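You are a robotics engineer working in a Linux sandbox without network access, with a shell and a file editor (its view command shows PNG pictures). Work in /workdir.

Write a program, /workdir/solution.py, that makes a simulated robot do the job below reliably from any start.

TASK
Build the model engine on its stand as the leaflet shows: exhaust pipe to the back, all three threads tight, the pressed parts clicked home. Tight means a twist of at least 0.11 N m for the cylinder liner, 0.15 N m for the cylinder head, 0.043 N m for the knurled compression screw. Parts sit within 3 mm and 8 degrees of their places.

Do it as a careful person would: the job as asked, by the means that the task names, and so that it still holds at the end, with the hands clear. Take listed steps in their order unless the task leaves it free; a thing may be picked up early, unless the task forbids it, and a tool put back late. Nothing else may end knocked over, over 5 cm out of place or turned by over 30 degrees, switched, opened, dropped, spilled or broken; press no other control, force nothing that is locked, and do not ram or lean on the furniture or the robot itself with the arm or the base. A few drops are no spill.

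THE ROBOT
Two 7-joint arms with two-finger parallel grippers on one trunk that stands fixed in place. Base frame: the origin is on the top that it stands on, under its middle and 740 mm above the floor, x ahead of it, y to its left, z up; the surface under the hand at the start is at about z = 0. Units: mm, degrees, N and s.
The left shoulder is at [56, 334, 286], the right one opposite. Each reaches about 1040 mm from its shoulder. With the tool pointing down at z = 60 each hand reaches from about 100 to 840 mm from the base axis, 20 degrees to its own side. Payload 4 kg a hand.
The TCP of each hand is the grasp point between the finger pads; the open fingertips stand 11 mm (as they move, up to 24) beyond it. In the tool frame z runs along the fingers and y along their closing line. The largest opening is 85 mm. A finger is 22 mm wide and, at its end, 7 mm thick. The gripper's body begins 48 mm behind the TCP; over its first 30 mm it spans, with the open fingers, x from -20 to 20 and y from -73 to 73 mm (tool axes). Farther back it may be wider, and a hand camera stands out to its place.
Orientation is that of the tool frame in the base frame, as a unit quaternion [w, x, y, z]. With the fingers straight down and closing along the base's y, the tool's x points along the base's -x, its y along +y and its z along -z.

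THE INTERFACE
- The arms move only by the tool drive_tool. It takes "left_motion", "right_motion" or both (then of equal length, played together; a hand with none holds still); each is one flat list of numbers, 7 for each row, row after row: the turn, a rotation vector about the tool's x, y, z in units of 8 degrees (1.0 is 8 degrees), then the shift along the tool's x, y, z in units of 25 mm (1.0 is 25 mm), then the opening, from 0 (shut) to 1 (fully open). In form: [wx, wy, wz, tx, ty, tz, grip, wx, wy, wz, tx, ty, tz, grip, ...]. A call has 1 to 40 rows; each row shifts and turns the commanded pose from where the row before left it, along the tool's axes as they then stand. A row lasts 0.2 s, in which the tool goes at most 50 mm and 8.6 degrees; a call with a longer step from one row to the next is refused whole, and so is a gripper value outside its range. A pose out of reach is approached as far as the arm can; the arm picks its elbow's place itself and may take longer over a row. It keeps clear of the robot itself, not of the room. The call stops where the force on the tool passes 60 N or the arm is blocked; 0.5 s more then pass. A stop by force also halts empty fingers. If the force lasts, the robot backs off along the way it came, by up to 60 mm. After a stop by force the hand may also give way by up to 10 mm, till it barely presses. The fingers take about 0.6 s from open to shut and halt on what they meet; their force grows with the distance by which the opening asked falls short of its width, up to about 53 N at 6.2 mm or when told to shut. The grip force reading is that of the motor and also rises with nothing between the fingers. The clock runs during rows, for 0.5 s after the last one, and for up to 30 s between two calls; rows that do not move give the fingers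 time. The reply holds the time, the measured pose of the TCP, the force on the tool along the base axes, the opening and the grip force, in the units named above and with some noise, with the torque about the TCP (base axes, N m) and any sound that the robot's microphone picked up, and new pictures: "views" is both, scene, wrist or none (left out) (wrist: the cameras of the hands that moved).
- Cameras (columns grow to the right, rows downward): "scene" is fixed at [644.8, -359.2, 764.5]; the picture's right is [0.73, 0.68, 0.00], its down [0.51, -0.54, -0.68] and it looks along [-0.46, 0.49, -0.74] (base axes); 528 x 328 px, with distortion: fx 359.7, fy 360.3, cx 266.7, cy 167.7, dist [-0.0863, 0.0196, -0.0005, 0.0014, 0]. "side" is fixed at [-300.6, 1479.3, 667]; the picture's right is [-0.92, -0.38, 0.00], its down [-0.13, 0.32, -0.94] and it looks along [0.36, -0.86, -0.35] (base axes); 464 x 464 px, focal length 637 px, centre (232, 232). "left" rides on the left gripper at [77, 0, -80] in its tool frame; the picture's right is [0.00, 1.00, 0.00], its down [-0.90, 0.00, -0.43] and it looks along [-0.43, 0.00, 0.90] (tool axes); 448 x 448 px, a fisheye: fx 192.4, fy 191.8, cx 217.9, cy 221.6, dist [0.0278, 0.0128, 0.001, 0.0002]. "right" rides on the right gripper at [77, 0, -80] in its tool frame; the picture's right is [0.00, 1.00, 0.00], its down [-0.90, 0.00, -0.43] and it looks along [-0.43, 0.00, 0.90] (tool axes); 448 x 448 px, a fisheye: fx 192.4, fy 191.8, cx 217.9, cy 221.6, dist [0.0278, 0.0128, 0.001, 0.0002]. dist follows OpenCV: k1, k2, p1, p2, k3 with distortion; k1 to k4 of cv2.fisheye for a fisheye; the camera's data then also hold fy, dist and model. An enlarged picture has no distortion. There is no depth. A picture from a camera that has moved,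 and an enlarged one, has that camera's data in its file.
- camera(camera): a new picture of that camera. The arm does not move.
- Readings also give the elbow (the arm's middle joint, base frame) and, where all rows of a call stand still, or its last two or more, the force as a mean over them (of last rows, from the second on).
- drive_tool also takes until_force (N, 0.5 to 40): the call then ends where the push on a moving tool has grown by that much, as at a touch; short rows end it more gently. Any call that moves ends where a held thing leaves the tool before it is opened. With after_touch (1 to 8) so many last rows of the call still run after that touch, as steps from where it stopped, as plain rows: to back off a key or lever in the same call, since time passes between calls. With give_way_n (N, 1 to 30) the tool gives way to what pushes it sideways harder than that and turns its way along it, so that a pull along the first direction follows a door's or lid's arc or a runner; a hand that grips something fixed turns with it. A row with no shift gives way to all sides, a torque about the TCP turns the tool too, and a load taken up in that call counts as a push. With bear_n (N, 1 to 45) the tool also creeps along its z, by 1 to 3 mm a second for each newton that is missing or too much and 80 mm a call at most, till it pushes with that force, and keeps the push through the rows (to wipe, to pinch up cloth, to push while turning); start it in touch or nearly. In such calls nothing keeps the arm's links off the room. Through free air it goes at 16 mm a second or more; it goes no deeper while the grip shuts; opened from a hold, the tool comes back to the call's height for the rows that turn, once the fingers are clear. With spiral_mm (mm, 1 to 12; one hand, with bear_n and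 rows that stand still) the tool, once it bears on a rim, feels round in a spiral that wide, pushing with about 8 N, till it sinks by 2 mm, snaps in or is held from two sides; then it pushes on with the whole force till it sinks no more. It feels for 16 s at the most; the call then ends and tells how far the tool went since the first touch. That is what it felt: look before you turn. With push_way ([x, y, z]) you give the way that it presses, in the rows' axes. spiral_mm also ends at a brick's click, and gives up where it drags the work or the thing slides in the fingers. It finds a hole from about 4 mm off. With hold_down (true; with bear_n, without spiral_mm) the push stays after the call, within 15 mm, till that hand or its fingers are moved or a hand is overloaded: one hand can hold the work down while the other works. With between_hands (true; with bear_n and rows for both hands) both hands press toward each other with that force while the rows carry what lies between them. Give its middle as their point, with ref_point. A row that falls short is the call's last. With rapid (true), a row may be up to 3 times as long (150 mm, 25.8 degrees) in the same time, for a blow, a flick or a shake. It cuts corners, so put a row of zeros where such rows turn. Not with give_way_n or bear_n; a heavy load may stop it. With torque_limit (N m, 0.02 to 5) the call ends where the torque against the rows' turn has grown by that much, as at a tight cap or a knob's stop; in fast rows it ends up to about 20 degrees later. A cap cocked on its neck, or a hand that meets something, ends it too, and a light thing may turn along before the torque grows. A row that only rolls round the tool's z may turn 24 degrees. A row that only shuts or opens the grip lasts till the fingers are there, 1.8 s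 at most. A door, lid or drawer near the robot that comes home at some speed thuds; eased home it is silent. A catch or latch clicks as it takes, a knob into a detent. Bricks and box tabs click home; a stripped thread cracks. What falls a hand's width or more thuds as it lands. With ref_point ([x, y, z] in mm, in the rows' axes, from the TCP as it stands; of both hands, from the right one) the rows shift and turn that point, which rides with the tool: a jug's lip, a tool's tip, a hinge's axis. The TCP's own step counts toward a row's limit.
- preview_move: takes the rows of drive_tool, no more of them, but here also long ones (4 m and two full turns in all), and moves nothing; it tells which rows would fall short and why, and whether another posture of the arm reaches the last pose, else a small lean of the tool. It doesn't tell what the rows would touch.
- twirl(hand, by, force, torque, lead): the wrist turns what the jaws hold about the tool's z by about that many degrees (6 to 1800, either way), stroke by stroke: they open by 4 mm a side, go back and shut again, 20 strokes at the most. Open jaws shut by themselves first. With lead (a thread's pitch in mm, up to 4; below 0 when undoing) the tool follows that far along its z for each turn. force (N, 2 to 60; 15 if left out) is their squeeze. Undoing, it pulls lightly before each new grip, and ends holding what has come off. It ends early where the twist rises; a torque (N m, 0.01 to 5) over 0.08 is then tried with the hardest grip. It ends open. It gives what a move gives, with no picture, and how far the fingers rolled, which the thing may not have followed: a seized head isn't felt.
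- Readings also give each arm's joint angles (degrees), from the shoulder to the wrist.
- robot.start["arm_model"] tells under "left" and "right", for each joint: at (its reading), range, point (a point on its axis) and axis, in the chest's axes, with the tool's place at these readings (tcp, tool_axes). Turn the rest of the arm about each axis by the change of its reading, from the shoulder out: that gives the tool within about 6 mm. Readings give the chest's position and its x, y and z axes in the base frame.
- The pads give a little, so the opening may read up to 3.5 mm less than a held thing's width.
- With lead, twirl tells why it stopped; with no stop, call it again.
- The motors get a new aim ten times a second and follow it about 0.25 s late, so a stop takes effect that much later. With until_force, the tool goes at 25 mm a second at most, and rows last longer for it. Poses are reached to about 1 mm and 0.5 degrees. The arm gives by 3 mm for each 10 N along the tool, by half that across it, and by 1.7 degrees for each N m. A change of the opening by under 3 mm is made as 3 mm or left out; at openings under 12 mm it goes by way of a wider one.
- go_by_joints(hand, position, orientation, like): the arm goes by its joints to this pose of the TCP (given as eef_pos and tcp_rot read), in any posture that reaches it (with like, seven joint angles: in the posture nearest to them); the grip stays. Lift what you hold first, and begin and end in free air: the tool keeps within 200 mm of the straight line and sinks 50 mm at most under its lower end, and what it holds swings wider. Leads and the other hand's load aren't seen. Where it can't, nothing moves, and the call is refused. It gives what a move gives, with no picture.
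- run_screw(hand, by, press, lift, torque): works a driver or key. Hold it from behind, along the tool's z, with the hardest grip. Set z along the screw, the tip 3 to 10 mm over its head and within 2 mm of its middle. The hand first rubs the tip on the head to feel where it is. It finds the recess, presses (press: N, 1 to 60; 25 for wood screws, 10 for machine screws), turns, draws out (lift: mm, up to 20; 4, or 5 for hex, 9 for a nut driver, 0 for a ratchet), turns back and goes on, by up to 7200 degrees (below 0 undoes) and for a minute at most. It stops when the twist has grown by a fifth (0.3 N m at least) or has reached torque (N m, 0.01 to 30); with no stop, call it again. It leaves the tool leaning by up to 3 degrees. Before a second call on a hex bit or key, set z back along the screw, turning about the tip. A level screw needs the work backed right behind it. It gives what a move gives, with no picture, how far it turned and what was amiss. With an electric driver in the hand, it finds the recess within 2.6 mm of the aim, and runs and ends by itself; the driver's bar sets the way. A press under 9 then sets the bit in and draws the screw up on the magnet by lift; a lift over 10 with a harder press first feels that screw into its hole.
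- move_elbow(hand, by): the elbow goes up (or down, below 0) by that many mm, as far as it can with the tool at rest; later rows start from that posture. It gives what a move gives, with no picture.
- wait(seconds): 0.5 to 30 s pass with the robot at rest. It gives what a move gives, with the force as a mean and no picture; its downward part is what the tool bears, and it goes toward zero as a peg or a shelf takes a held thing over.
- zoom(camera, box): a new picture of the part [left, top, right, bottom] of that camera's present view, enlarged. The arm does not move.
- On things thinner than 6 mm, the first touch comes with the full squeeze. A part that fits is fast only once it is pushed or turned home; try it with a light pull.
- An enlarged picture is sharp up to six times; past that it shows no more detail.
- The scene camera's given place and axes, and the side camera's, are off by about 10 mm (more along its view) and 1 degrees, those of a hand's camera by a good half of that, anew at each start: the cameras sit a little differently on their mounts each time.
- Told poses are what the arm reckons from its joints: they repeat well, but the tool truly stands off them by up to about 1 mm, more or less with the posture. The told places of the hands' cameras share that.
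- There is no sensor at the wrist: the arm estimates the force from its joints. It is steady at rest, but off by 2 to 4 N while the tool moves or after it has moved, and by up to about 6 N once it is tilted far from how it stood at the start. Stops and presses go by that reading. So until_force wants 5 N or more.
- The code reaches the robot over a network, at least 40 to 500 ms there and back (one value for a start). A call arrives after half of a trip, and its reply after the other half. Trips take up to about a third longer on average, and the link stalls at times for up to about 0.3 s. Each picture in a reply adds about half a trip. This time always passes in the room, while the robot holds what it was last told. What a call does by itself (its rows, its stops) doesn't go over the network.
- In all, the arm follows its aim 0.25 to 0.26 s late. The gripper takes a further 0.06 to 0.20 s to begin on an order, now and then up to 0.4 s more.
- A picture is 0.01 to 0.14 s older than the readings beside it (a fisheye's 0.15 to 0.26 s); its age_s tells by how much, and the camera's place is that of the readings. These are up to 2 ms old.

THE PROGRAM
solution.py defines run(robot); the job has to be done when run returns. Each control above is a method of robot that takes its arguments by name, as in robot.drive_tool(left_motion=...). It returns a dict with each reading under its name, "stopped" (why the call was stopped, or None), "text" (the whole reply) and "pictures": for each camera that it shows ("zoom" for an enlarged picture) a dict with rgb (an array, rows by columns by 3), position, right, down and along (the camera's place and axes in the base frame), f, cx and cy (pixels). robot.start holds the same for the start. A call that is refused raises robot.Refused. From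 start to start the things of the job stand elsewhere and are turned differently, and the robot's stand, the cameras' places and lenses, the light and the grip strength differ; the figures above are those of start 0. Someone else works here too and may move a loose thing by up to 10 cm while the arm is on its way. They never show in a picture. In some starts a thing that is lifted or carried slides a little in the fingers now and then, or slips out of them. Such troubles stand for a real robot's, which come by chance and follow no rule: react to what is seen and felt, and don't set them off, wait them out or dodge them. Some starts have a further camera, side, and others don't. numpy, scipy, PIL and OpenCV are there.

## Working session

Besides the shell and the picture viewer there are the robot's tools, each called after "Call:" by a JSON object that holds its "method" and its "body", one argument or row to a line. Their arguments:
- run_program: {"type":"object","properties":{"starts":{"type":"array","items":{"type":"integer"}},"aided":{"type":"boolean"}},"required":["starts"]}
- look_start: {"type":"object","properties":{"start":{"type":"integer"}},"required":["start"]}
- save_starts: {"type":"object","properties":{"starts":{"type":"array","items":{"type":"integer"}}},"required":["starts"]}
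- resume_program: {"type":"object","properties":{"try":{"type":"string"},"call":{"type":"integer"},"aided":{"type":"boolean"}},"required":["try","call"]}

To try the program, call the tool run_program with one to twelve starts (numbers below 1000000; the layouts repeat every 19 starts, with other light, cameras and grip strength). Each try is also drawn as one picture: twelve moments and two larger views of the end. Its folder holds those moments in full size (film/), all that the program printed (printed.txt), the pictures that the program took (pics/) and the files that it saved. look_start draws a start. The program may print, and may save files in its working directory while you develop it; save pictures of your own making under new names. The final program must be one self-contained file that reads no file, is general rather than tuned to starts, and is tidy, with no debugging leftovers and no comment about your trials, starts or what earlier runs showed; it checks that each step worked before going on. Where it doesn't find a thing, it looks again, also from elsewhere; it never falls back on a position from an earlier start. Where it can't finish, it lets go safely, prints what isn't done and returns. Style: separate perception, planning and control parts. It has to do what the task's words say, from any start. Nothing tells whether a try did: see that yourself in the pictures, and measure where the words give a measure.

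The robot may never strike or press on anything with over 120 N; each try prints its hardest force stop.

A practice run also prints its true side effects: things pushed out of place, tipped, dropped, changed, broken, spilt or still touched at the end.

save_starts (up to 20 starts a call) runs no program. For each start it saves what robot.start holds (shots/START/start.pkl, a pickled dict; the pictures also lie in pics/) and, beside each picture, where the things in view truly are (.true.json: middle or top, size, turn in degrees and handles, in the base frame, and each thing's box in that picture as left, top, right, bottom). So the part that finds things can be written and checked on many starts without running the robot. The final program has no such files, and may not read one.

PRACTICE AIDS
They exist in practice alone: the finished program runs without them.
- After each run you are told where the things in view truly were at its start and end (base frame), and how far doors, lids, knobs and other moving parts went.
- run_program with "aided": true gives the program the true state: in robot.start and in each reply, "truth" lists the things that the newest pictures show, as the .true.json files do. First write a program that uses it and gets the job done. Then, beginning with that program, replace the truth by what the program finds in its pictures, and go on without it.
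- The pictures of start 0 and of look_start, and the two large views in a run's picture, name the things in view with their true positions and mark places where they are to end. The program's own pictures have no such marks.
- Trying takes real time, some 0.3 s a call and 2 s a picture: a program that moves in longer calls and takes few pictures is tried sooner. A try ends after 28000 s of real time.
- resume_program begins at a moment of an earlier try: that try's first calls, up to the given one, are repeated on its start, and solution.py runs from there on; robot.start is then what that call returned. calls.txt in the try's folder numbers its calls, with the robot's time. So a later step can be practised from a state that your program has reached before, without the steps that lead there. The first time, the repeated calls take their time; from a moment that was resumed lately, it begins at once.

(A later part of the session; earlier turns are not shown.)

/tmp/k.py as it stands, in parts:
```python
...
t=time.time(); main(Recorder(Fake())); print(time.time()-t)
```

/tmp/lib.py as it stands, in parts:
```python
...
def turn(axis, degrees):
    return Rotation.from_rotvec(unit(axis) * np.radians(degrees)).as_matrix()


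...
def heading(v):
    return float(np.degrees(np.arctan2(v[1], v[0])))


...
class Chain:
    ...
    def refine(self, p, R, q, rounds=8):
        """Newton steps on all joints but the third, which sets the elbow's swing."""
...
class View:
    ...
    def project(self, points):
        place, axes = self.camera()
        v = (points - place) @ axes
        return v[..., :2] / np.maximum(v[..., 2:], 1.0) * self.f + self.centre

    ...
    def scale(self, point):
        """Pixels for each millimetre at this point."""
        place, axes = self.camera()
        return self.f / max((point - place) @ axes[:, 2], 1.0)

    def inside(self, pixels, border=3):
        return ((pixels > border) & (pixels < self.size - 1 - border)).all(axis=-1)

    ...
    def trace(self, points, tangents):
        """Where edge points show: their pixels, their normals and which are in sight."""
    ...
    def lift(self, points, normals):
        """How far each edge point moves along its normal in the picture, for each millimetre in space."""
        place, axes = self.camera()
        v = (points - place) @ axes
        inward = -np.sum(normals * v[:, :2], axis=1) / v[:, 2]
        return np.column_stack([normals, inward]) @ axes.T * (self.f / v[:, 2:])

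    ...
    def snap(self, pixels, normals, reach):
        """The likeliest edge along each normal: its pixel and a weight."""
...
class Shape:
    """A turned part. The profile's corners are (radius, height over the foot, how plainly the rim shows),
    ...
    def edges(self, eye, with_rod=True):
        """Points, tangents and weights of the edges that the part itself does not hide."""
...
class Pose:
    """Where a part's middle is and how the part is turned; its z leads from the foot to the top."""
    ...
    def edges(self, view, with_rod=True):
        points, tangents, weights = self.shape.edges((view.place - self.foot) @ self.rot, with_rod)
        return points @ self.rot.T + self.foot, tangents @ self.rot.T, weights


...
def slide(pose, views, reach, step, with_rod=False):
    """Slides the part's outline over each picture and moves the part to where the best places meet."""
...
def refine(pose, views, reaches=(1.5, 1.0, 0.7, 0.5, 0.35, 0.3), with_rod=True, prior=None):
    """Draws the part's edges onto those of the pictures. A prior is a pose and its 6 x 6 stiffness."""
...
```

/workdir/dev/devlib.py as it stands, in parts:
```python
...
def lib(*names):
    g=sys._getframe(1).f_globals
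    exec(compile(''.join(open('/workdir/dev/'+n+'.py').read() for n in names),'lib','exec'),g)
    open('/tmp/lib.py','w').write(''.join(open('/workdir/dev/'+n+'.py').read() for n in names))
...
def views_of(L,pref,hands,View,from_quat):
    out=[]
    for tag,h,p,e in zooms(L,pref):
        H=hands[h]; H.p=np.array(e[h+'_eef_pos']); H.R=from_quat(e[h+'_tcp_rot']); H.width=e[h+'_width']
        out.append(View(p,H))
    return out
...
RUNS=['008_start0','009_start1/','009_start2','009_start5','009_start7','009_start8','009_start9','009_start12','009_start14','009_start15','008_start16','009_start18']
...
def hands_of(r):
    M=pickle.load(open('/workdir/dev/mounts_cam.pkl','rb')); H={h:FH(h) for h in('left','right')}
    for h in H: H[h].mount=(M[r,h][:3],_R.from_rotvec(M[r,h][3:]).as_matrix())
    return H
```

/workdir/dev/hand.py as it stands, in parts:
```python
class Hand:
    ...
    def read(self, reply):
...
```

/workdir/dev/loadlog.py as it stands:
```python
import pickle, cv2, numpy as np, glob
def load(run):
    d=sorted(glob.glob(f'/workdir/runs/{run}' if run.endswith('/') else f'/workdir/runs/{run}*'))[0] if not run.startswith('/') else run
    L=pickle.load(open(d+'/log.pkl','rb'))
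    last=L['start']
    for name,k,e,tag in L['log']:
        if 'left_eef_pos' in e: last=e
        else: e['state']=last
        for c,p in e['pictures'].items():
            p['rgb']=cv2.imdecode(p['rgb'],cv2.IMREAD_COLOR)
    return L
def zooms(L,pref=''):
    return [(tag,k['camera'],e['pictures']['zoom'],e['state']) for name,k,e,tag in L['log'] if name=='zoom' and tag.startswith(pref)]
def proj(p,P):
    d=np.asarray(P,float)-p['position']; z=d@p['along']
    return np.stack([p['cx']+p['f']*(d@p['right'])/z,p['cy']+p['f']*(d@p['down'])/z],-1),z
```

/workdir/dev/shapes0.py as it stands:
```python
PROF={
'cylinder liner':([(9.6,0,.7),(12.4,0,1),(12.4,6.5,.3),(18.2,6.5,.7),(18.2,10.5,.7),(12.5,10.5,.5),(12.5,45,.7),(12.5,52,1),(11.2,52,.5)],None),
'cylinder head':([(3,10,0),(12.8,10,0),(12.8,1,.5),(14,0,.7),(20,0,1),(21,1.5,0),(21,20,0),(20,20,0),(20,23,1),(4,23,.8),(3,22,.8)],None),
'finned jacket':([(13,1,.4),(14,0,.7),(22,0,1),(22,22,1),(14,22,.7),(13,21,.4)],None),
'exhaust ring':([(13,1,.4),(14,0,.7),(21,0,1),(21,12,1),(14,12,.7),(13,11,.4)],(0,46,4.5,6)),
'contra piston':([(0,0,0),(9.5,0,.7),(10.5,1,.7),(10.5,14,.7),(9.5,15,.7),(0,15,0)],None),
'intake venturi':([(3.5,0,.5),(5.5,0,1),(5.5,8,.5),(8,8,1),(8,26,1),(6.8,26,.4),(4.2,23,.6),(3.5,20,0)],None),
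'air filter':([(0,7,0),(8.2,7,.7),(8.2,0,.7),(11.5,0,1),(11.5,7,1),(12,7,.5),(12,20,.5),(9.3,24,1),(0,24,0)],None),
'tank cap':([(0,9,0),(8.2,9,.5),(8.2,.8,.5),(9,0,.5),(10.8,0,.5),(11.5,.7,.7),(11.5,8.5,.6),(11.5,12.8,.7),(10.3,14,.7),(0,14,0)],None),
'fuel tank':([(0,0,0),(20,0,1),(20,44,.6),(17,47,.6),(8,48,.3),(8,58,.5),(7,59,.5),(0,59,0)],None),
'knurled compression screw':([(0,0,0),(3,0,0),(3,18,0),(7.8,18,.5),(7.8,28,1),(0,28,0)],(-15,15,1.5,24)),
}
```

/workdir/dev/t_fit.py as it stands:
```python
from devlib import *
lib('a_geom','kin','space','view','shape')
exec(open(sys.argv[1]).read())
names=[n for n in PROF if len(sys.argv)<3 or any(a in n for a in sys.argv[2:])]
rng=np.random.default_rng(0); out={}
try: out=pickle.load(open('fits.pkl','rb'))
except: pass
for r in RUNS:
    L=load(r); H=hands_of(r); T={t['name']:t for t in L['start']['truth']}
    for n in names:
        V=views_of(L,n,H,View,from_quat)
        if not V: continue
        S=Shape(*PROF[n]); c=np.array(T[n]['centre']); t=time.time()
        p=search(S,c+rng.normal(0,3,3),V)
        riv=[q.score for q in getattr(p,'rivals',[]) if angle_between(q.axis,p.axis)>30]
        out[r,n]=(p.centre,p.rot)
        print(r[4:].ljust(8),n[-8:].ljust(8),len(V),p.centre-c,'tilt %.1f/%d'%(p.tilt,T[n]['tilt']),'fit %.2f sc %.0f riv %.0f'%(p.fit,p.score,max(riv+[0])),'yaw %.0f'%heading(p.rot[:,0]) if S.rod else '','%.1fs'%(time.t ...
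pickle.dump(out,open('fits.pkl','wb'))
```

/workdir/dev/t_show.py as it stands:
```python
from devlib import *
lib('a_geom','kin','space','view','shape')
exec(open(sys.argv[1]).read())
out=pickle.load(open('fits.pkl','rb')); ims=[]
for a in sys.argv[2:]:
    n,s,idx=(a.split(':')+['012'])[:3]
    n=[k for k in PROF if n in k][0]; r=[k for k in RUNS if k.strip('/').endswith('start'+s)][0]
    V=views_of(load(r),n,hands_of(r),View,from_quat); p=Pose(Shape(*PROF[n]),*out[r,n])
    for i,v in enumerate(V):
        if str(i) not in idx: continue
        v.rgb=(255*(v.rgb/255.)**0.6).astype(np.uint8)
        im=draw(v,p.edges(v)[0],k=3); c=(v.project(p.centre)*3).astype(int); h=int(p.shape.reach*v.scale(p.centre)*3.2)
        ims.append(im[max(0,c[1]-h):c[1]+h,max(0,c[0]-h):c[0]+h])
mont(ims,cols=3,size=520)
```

View /tmp/v.png

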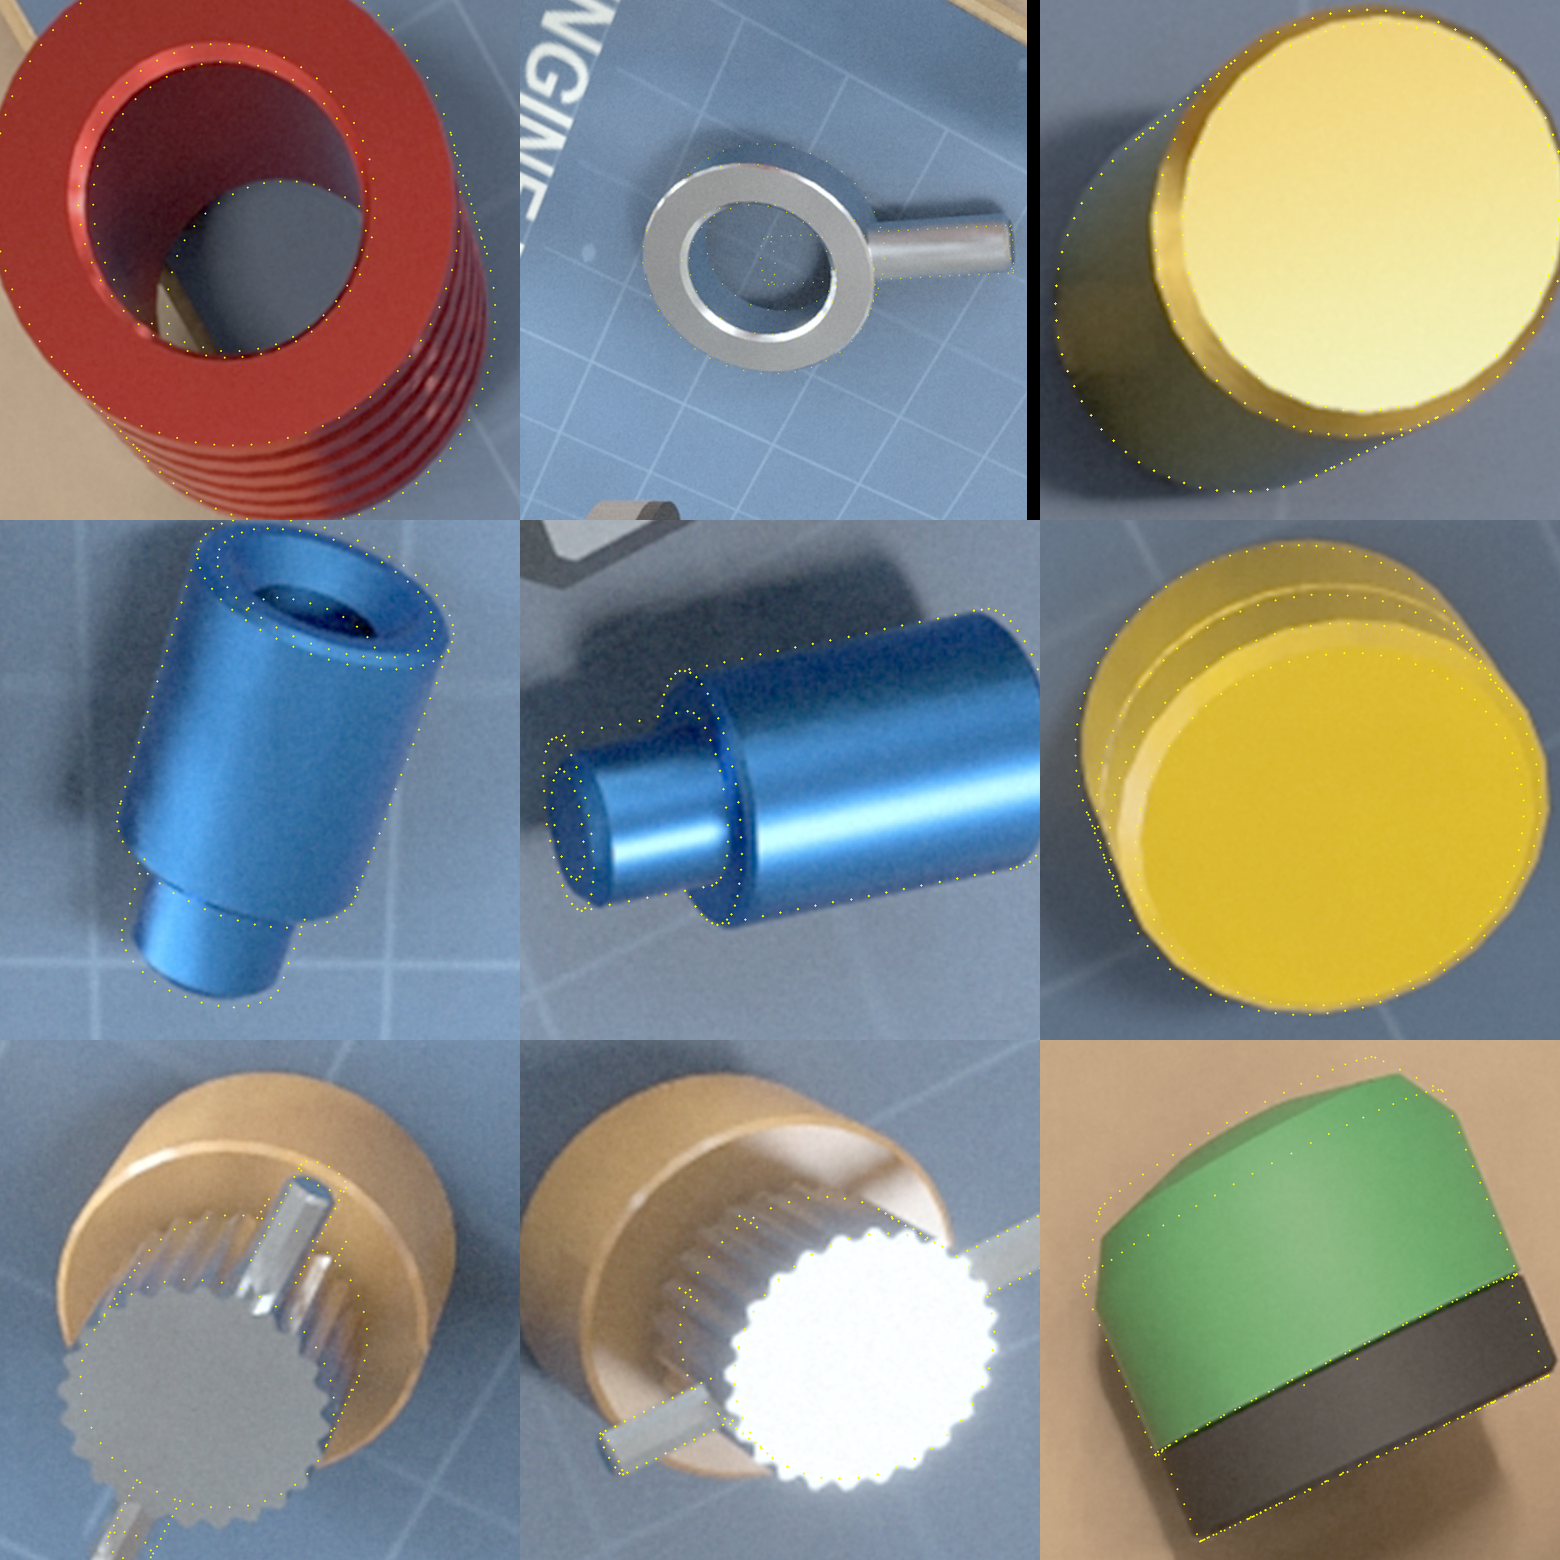

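```bash
cd /workdir/dev; cat > m_parts.py <<'E'
from devlib import *
lib('a_geom','kin','space','view','shape')
M={
'cylinder liner':(dict(a=9.6,b=12.4,c=6.5,d=18.2,e=10.5,f=12.5,g=45,L=52,i=11.2),'[(a,0,.7),(b,0,1),(b,c,.3),(d,c,.7),(d,e,.7),(f,e,.5),(f,g,.7),(f,L,1),(i,L,.5)],None'),
'cylinder head':(dict(a=12.8,b=14,c=20,d=20.7,e=1.5,f=20,L=23,g=4,i=3,k=20),'[(i,10,0),(a,10,0),(a,1,.5),(b,0,.7),(c,0,.6),(d,e,.4),(d,f,.2),(k,f,0),(k,L,1),(g,L,.8),(i,L-1,.8)],None'),
'finned jacket':(dict(a=12.7,b=13.7,c=21.6,L=22,e=1),'[(a,e,.5),(b,0,.7),(c,0,1),(c,L,1),(b,L,.7),(a,L-e,.5)],None'),
'exhaust ring':(dict(a=13,b=14,c=20.6,L=12,e=1,l=46,r=4.5,h=6),'[(a,e,.4),(b,0,.7),(c,0,1),(c,L,1),(b,L,.7),(a,L-e,.4)],(15,l,r,h)'),
'contra piston':(dict(a=9.4,b=10.4,c=1,d=14,e=9.4,L=15),'[(0,0,0),(a,0,.3),(b,c,.7),(b,d,.7),(e,L,1),(0,L,0)],None'),
'intake venturi':(dict(a=4.3,b=5,c=.7,d=8,e=7.7,f=25.3,L=26,g=7,i=4.2,j=23,k=7.2,m=8.5),'[(0,0,0),(a,0,.5),(b,c,.7),(b,d,.5),(k,d,.3),(e,m,.8),(e,f,.7),(g,L,.6),(i,j,.6),(i,15,0),(0,15,0)],None'),
'air filter':(dict(a=8.2,b=11.6,c=7,d=11.8,e=19,f=9.3,L=23,g=7,i=9),'[(0,g,0),(a,g,.7),(a,.8,.4),(i,0,.4),(b,0,1),(b,c,.5),(d,c,.7),(d,e,.4),(f,L,1),(0,L,0)],None'),
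'tank cap':(dict(a=8.2,b=9,c=10.8,d=11.3,e=8,f=12.8,g=10.3,L=14,i=9),'[(0,i,0),(a,i,.5),(a,.8,.5),(b,0,.5),(c,0,.4),(d,.7,.7),(d,e,.6),(d,f,.7),(g,L,.7),(0,L,0)],None'),
'fuel tank':(dict(a=20,b=43,c=17,d=47,e=7.8,f=48,g=58,i=7,L=59),'[(0,0,0),(a,0,1),(a,b,.5),(c,d,.6),(e,f,.3),(e,g,.5),(i,L,.5),(0,L,0)],None'),
'knurled compression screw':(dict(a=7.7,b=16,L=28,c=15,r=1.5,h=23,d=11.5,e=14,f=11.5),'[(0,0,0),(d,0,1),(d,e-.5,.5),(f-.5,e,.5),(3,e,0),(3,b,0),(a,b,.3),(a,L,1),(0,L,0)],(-c,c,r,h)'),
}
fits=pickle.load(open('fits.pkl','rb')); D={r:(load(r),hands_of(r)) for r in RUNS}
res={}
for n,(g0,expr) in M.items():
    if len(sys.argv)>1 and not any(a in n for a in sys.argv[1:]): continue
    keys=list(g0); g=np.array([g0[k] for k in keys],float); gp=g.copy()
    mk=lambda g:Shape(*eval(expr,dict(zip(keys,g))))
    I=[]
    for r,(L,H) in D.items():
        T={t['name']:t for t in L['start']['truth']}[n]; V=views_of(L,n,H,View,from_quat)
        if len(V)<2: continue
        c,R=fits[r,n]
        if T['tilt']==0: c=np.array(T['centre']); R=turn(Z,heading(R[:,0]))
        p=slide(Pose(mk(g),c,R),V,3,.7); I.append([p,V,T['tilt']==0])
    for it,reach in enumerate((1,1,.7,.7,.5,.5,.4,.4,.3,.3,.3)):
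        S=mk(g); A=np.eye(len(g))*3; b=3*(gp-g)
        for inst in I:
            p,V,up=inst; p=Pose(S,p.centre,p.rot)
            K=np.diag([0,0,0,1e6,1e6,0])*up
            p=refine(p,V,(reach,),prior=(Pose(S,p.centre,np.eye(3)),K)); inst[0]=p
            Js=[];Es=[];Ws=[]
            for v in V:
                eye=(v.place-p.foot)@p.rot
                P,Tn,w=p.edges(v); px,nr,seen=v.trace(P,Tn); sc=v.scale(p.centre)
                f,st=v.snap(px,nr,max(1,reach*sc)); e=((f-px)*nr).sum(1)/sc; push=v.lift(P,nr)/sc
                loc=(P-p.foot)@p.rot; pl=push@p.rot; rr=np.hypot(loc[:,0],loc[:,1]); out=np.c_[loc[:,:2]/rr[:,None],0*rr]
                pr=S.profile[:,:2]; q=np.c_[rr,loc[:,2]]
                a0,a1=pr[:-1],pr[1:]; d=a1-a0; t=np.clip(((q[:,None]-a0)*d).sum(2)/np.maximum((d*d).sum(1),1e-9),0,1); dist=np.linalg.norm(a0+t[...,None]*d-q[:,None],axis=2); k=dist.argmin(1); tt=t[np.arange(len(k)),k][:,None]; on=dist.min(1)<1e-3
                cols=[]
                for j in range(len(g)):
                    g2=g.copy(); g2[j]+=1; pr2,rod2=eval(expr,dict(zip(keys,g2))); dp=np.array(pr2)[:,:2]-pr; m=dp[k]*(1-tt)+dp[k+1]*tt
                    mv=out*m[:,:1]+Z*m[:,1:]
                    if S.rod:
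                        dr=np.array(rod2)-S.rod; rad=(loc-S.rod[3]*Z)*[0,1,1]/S.rod[2]
                        mr=rad*dr[2]+Z*dr[3]+X*(dr[1]*(np.abs(loc[:,:1]-S.rod[1])<1e-3)+dr[0]*(np.abs(loc[:,:1]-S.rod[0])<1e-3)); mv=np.where(on[:,None],mv,mr)
                    cols.append((mv*pl).sum(1))
                Js.append(np.c_[np.array(cols).T,push,np.cross(P-p.centre,push)]);Es.append(e);Ws.append(w*seen*st/(1+(e/reach)**2))
            J=np.vstack(Js);e=np.concatenate(Es);w=np.concatenate(Ws); N=J.T@(J*w[:,None]); bb=J.T@(w*e); m=len(g)
            Np=np.linalg.inv(N[m:,m:]+K+np.eye(6)*.01); A+=N[:m,:m]-N[:m,m:]@Np@N[m:,:m]; b+=bb[:m]-N[:m,m:]@Np@bb[m:]
        g=g+np.linalg.solve(A,b)
    print(n,{k:round(float(v),2) for k,v in zip(keys,g)},'fit',np.round([i[0].fit for i in I],2))
    res[n]=eval(expr,{k:round(float(v),1) for k,v in zip(keys,g)})
open('shapes1.py','w').write('PROF='+repr(res))
E
time python3 m_parts.py
```

```text
cylinder liner {'a': 10.28, 'b': 12.41, 'c': 5.99, 'd': 18.39, 'e': 10.19, 'f': 12.68, 'g': 44.16, 'L': 51.66, 'i': 11.12} fit [0.47 0.52 0.59 0.66 0.54 0.58 0.65 0.66 0.62 0.57 0.61 0.6 ]
cylinder head {'a': 12.89, 'b': 14.02, 'c': 20.91, 'd': 21.04, 'e': 0.49, 'f': 20.19, 'L': 22.74, 'g': 4.32, 'i': 3.56, 'k': 20.73} fit [0.53 0.76 0.79 0.69 0.68 0.62 0.56 0.5  0.7  0.62 0.74 0.65]
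finned jacket {'a': 13.13, 'b': 14.04, 'c': 21.98, 'L': 21.73, 'e': 1.09} fit [0.86 0.6  0.74 0.57 0.63 0.69 0.64 0.55 0.64 0.79 0.66 0.75]
exhaust ring {'a': 12.91, 'b': 13.74, 'c': 20.56, 'L': 11.79, 'e': 1.03, 'l': 45.75, 'r': 4.28, 'h': 5.97} fit [0.2  0.12 0.16 0.1  0.13 0.13 0.12 0.14 0.11 0.14 0.15 0.19]
contra piston {'a': 9.4, 'b': 10.47, 'c': 0.79, 'd': 13.83, 'e': 9.66, 'L': 15.38} fit [0.87 0.7  0.82 0.82 0.55 0.77 0.68 0.64 0.65 0.84 0.8  0.7 ]
intake venturi {'a': 4.09, 'b': 4.85, 'c': 0.59, 'd': 8.04, 'e': 7.87, 'f': 25.73, 'L': 25.84, 'g': 7.52, 'i': 4.41, 'j': 23.47, 'k': 7.57, 'm': 8.15} fit [0.72 0.79 0.69 0.63 0.75 0.81 0.77 0.78 0.74 0.81 0.7  0.79]
air filter {'a': 8.46, 'b': 11.89, 'c': 6.75, 'd': 11.99, 'e': 18.19, 'f': 10.02, 'L': 22.06, 'g': 6.91, 'i': 8.8} fit [0.74 0.76 0.76 0.66 0.66 0.65 0.78 0.72 0.8  0.72 0.65 0.81]
tank cap {'a': 8.35, 'b': 9.09, 'c': 11.27, 'd': 11.5, 'e': 8.14, 'f': 13.06, 'g': 10.64, 'L': 14.42, 'i': 8.9} fit [0.88 0.84 0.8  0.56 0.63 0.78 0.63 0.77 0.63 0.75 0.63 0.8 ]
fuel tank {'a': 19.98, 'b': 42.79, 'c': 17.06, 'd': 47.66, 'e': 7.28, 'f': 48.03, 'g': 57.61, 'i': 7.18, 'L': 57.74} fit [0.5  0.62 0.61 0.51 0.5  0.56 0.61 0.43 0.52 0.54 0.42 0.66]
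knurled compression screw {'a': 8.12, 'b': 15.85, 'L': 27.74, 'c': 15.08, 'r': 1.16, 'h': 23.7, 'd': 11.98, 'e': 13.65, 'f': 12.37} fit [0.72 0.6  0.69 0.51 0.54 0.62 0.52 0.66 0.56 0.61 0.58 0.66]
real	1m1.070s
user	0m56.520s
sys	0m3.192s
```

```bash
cd /workdir/dev; cp shapes1.py shapes1a.py; sed -i "s/if T\['tilt'\]==0: c=np.array(T\['centre'\]); R=turn(Z,heading(R\[:,0\]))/if T['tilt']==0: c=np.array(T['centre']) if 'ring' not in n else c; R=turn(Z,heading(R[:,0]))/" m_parts.py; python3 m_parts.py ring; cat shapes1.py; python3 - <<'E'
exec(open('shapes1a.py').read()); P=PROF; exec(open('shapes1.py').read()); P.update(PROF); open('shapes1.py','w').write('PROF='+repr(P))
E
python3 t_fit.py shapes1.py fuel ring head > /tmp/o.txt; cat /tmp/o.txt; python3 t_show.py shapes1.py fuel:0:01 ring:0:0 fuel:16:0 head:12:0 head:0:0
```

```text
exhaust ring {'a': 13.34, 'b': 14.06, 'c': 20.83, 'L': 12.05, 'e': 1.18, 'l': 46.0, 'r': 4.54, 'h': 5.96} fit [0.66 0.57 0.58 0.58 0.56 0.56 0.63 0.6  0.64 0.58 0.62 0.65]
PROF={'exhaust ring': ([(13.3, 1.2, 0.4), (14.1, 0, 0.7), (20.8, 0, 1), (20.8, 12.0, 1), (14.1, 12.0, 0.7), (13.3, 10.8, 0.4)], (15, 46.0, 4.5, 6.0))}start0   der head 2 [ 0.43  0.19 -0.64] tilt 0.9/0 fit 0.53 sc 69 riv 20  1.1s
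start0   ust ring 2 [-9.81 -6.24  0.92] tilt 0.3/0 fit 0.67 sc 97 riv 0 yaw 33 0.9s
start0   uel tank 3 [0.14 1.12 0.67] tilt 0.3/0 fit 0.51 sc 68 riv 38  1.2s
start1/  der head 2 [0.23 0.41 1.16] tilt 30.4/30 fit 0.75 sc 129 riv 62  1.1s
start1/  ust ring 3 [-9.35 -8.19 -2.22] tilt 178.5/0 fit 0.57 sc 106 riv 0 yaw 36 1.2s
start1/  uel tank 3 [ 0.41 -0.66 -0.88] tilt 0.4/0 fit 0.62 sc 104 riv 87  1.3s
start2   der head 2 [-0.28 -0.59 -1.92] tilt 31.8/32 fit 0.78 sc 140 riv 74  1.1s
start2   ust ring 3 [-9.83 -7.8   0.42] tilt 0.9/0 fit 0.58 sc 110 riv 0 yaw 37 1.3s
start2   uel tank 3 [-0.46 -0.41 -1.07] tilt 0.1/0 fit 0.61 sc 102 riv 76  1.3s
start5   der head 3 [-0.72  0.36 -1.42] tilt 0.7/0 fit 0.69 sc 174 riv 76  1.5s
start5   ust ring 3 [-11.01  -7.42  -1.46] tilt 179.7/0 fit 0.63 sc 131 riv 0 yaw 37 1.1s
start5   uel tank 3 [-0.77  0.05  0.06] tilt 0.1/0 fit 0.51 sc 67 riv 38  1.1s
start7   der head 3 [ 0.56 -0.82 -1.59] tilt 0.3/0 fit 0.70 sc 179 riv 78  1.5s
start7   ust ring 3 [-10.41  -7.64   1.01] tilt 0.7/0 fit 0.56 sc 104 riv 0 yaw 36 1.1s
start7   uel tank 3 [ 0.05 -0.14  1.06] tilt 0.4/0 fit 0.52 sc 71 riv 43  1.1s
start8   der head 3 [ 0.16 -0.73 -0.2 ] tilt 28.5/27 fit 0.62 sc 136 riv 83  1.6s
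start8   ust ring 3 [-11.64  -7.03  -0.5 ] tilt 179.1/0 fit 0.57 sc 106 riv 0 yaw 33 1.2s
start8   uel tank 3 [-1.36  0.42  0.62] tilt 0.3/0 fit 0.55 sc 82 riv 38  1.3s
start9   der head 3 [-0.18  0.1  -1.42] tilt 0.3/0 fit 0.57 sc 118 riv 40  1.8s
start9   ust ring 3 [-9.85 -7.89 -0.69] tilt 0.9/0 fit 0.64 sc 133 riv 0 yaw 34 1.3s
start9   uel tank 3 [-0.85 -0.38  0.28] tilt 0.3/0 fit 0.61 sc 98 riv 77  1.3s
start12  der head 3 [0.64 0.11 4.29] tilt 31.4/0 fit 0.23 sc -27 riv 0  1.7s
start12  ust ring 3 [-10.7   -8.09  -1.22] tilt 1.2/0 fit 0.62 sc 128 riv 0 yaw 36 1.2s
start12  uel tank 3 [-0.85 -1.28 -0.42] tilt 0.9/0 fit 0.48 sc 58 riv 36  1.2s
start14  der head 2 [ 0.1  -0.35  0.38] tilt 1.1/0 fit 0.72 sc 127 riv 64  1.1s
start14  ust ring 3 [-10.62  -8.53   0.84] tilt 0.9/0 fit 0.62 sc 127 riv 0 yaw 33 1.3s
start14  uel tank 3 [ 0.31 -0.38  1.1 ] tilt 0.3/0 fit 0.52 sc 72 riv 35  1.2s
start15  der head 3 [-0.15  1.1   0.07] tilt 1.2/0 fit 0.62 sc 149 riv 63  1.7s
start15  ust ring 3 [-9.81 -7.3   0.05] tilt 0.3/0 fit 0.57 sc 108 riv 0 yaw 36 1.2s
start15  uel tank 3 [-0.9  -0.61  1.09] tilt 0.1/0 fit 0.54 sc 80 riv 47  1.2s
start16  der head 2 [-0.3  -0.15  0.59] tilt 90.4/90 fit 0.74 sc 99 riv 88  1.0s
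start16  ust ring 2 [-10.54  -6.63   0.47] tilt 179.4/0 fit 0.60 sc 80 riv 0 yaw 33 0.8s
start16  uel tank 3 [-0.35  0.65  0.52] tilt 0.3/0 fit 0.42 sc 40 riv 23  1.2s
start18  der head 3 [ 0.26 -0.08  0.07] tilt 25.1/24 fit 0.69 sc 178 riv 79  1.6s
start18  ust ring 3 [-9.95 -6.44  0.39] tilt 0.7/0 fit 0.67 sc 148 riv 0 yaw 37 1.2s
start18  uel tank 3 [-0.04  0.76  1.1 ] tilt 0.2/0 fit 0.66 sc 118 riv 67  1.3s
```

View /tmp/v.png

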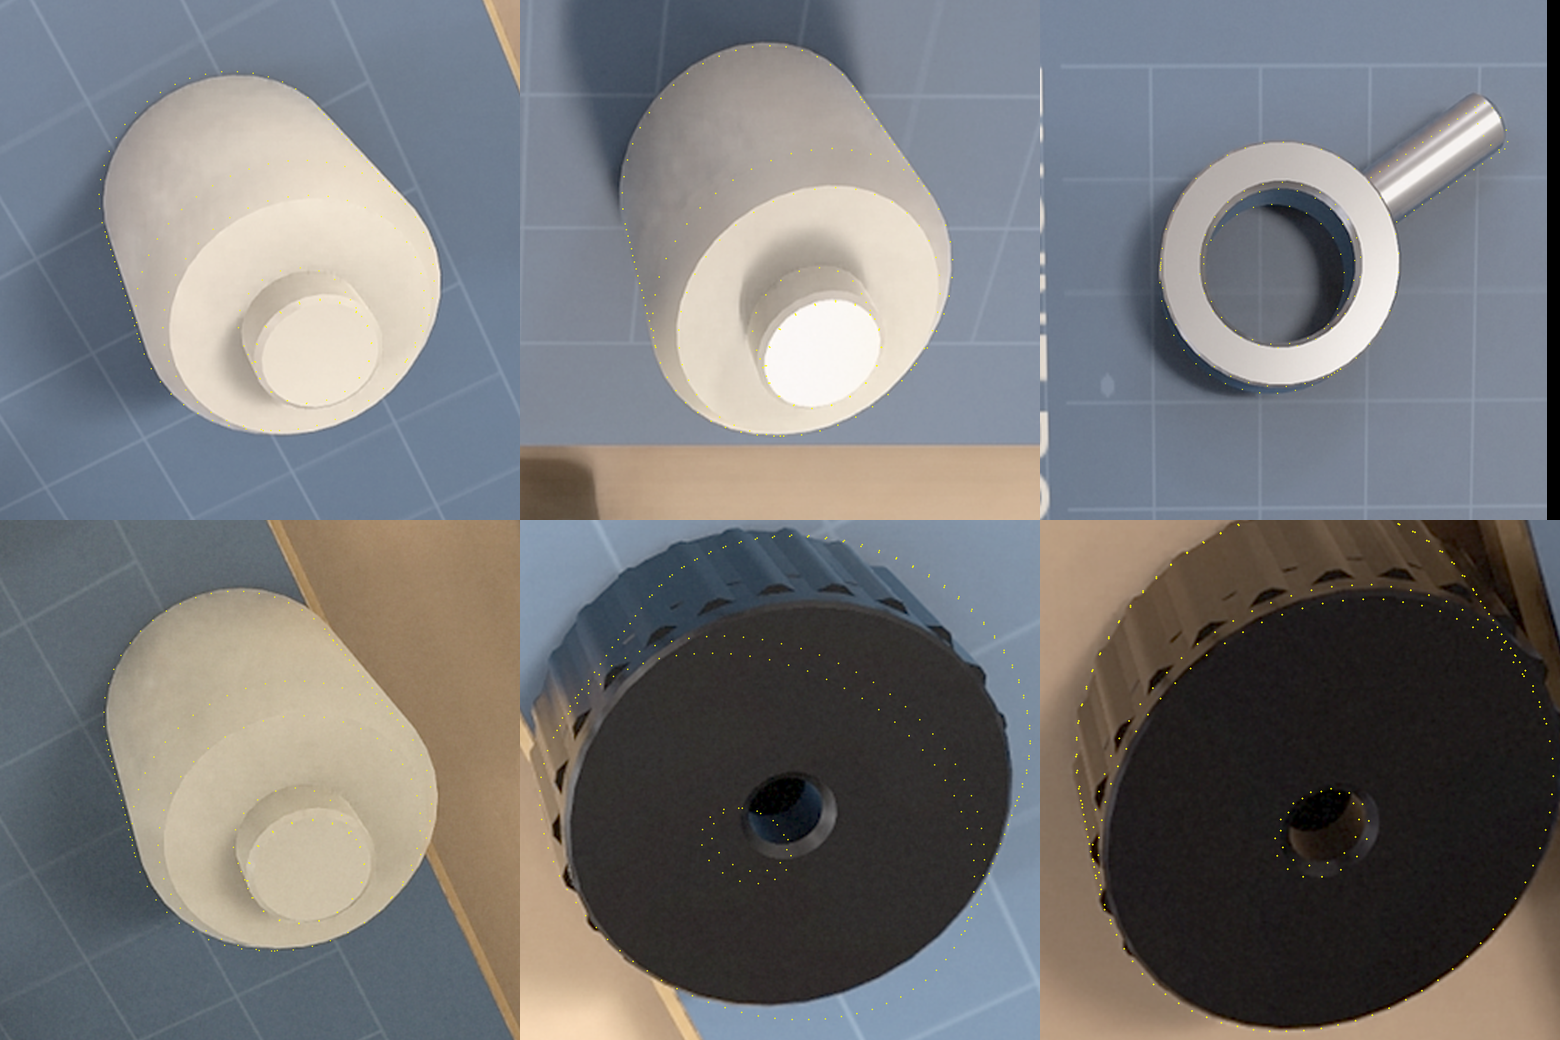

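```bash
cd /workdir/dev; cat > t_over.py <<'E'
from devlib import *
lib('a_geom','kin','space','view')
ims=[]
for r in [RUNS[i] for i in (0,4,8,9)]:
    L=load(r); V=views_of(L,'over',hands_of(r),View,from_quat)
    xs,ys=np.meshgrid(np.arange(640,-20,-1.),np.arange(600,-600,-1.),indexing='ij'); P=np.dstack([xs,ys,0*xs+10])
    out=np.zeros(xs.shape+(3,),np.uint8); best=np.full(xs.shape,-1e9)
    for v in V:
        px=v.project(P).astype(np.float32); im=cv2.remap(v.rgb,px,None,cv2.INTER_LINEAR); s=np.where(v.inside(px),-np.abs(px-224).max(2),-1e9)
        m=s>best; out[m]=im[m]; best[m]=s[m]
    ims.append(out)
im=np.vstack([np.hstack(ims[:2]),np.hstack(ims[2:])]); cv2.imwrite('/tmp/v.png',cv2.resize(im,None,fx=.75,fy=.75,interpolation=cv2.INTER_AREA)[...,::-1])
E
python3 t_over.py
```

```text
(no output)
```

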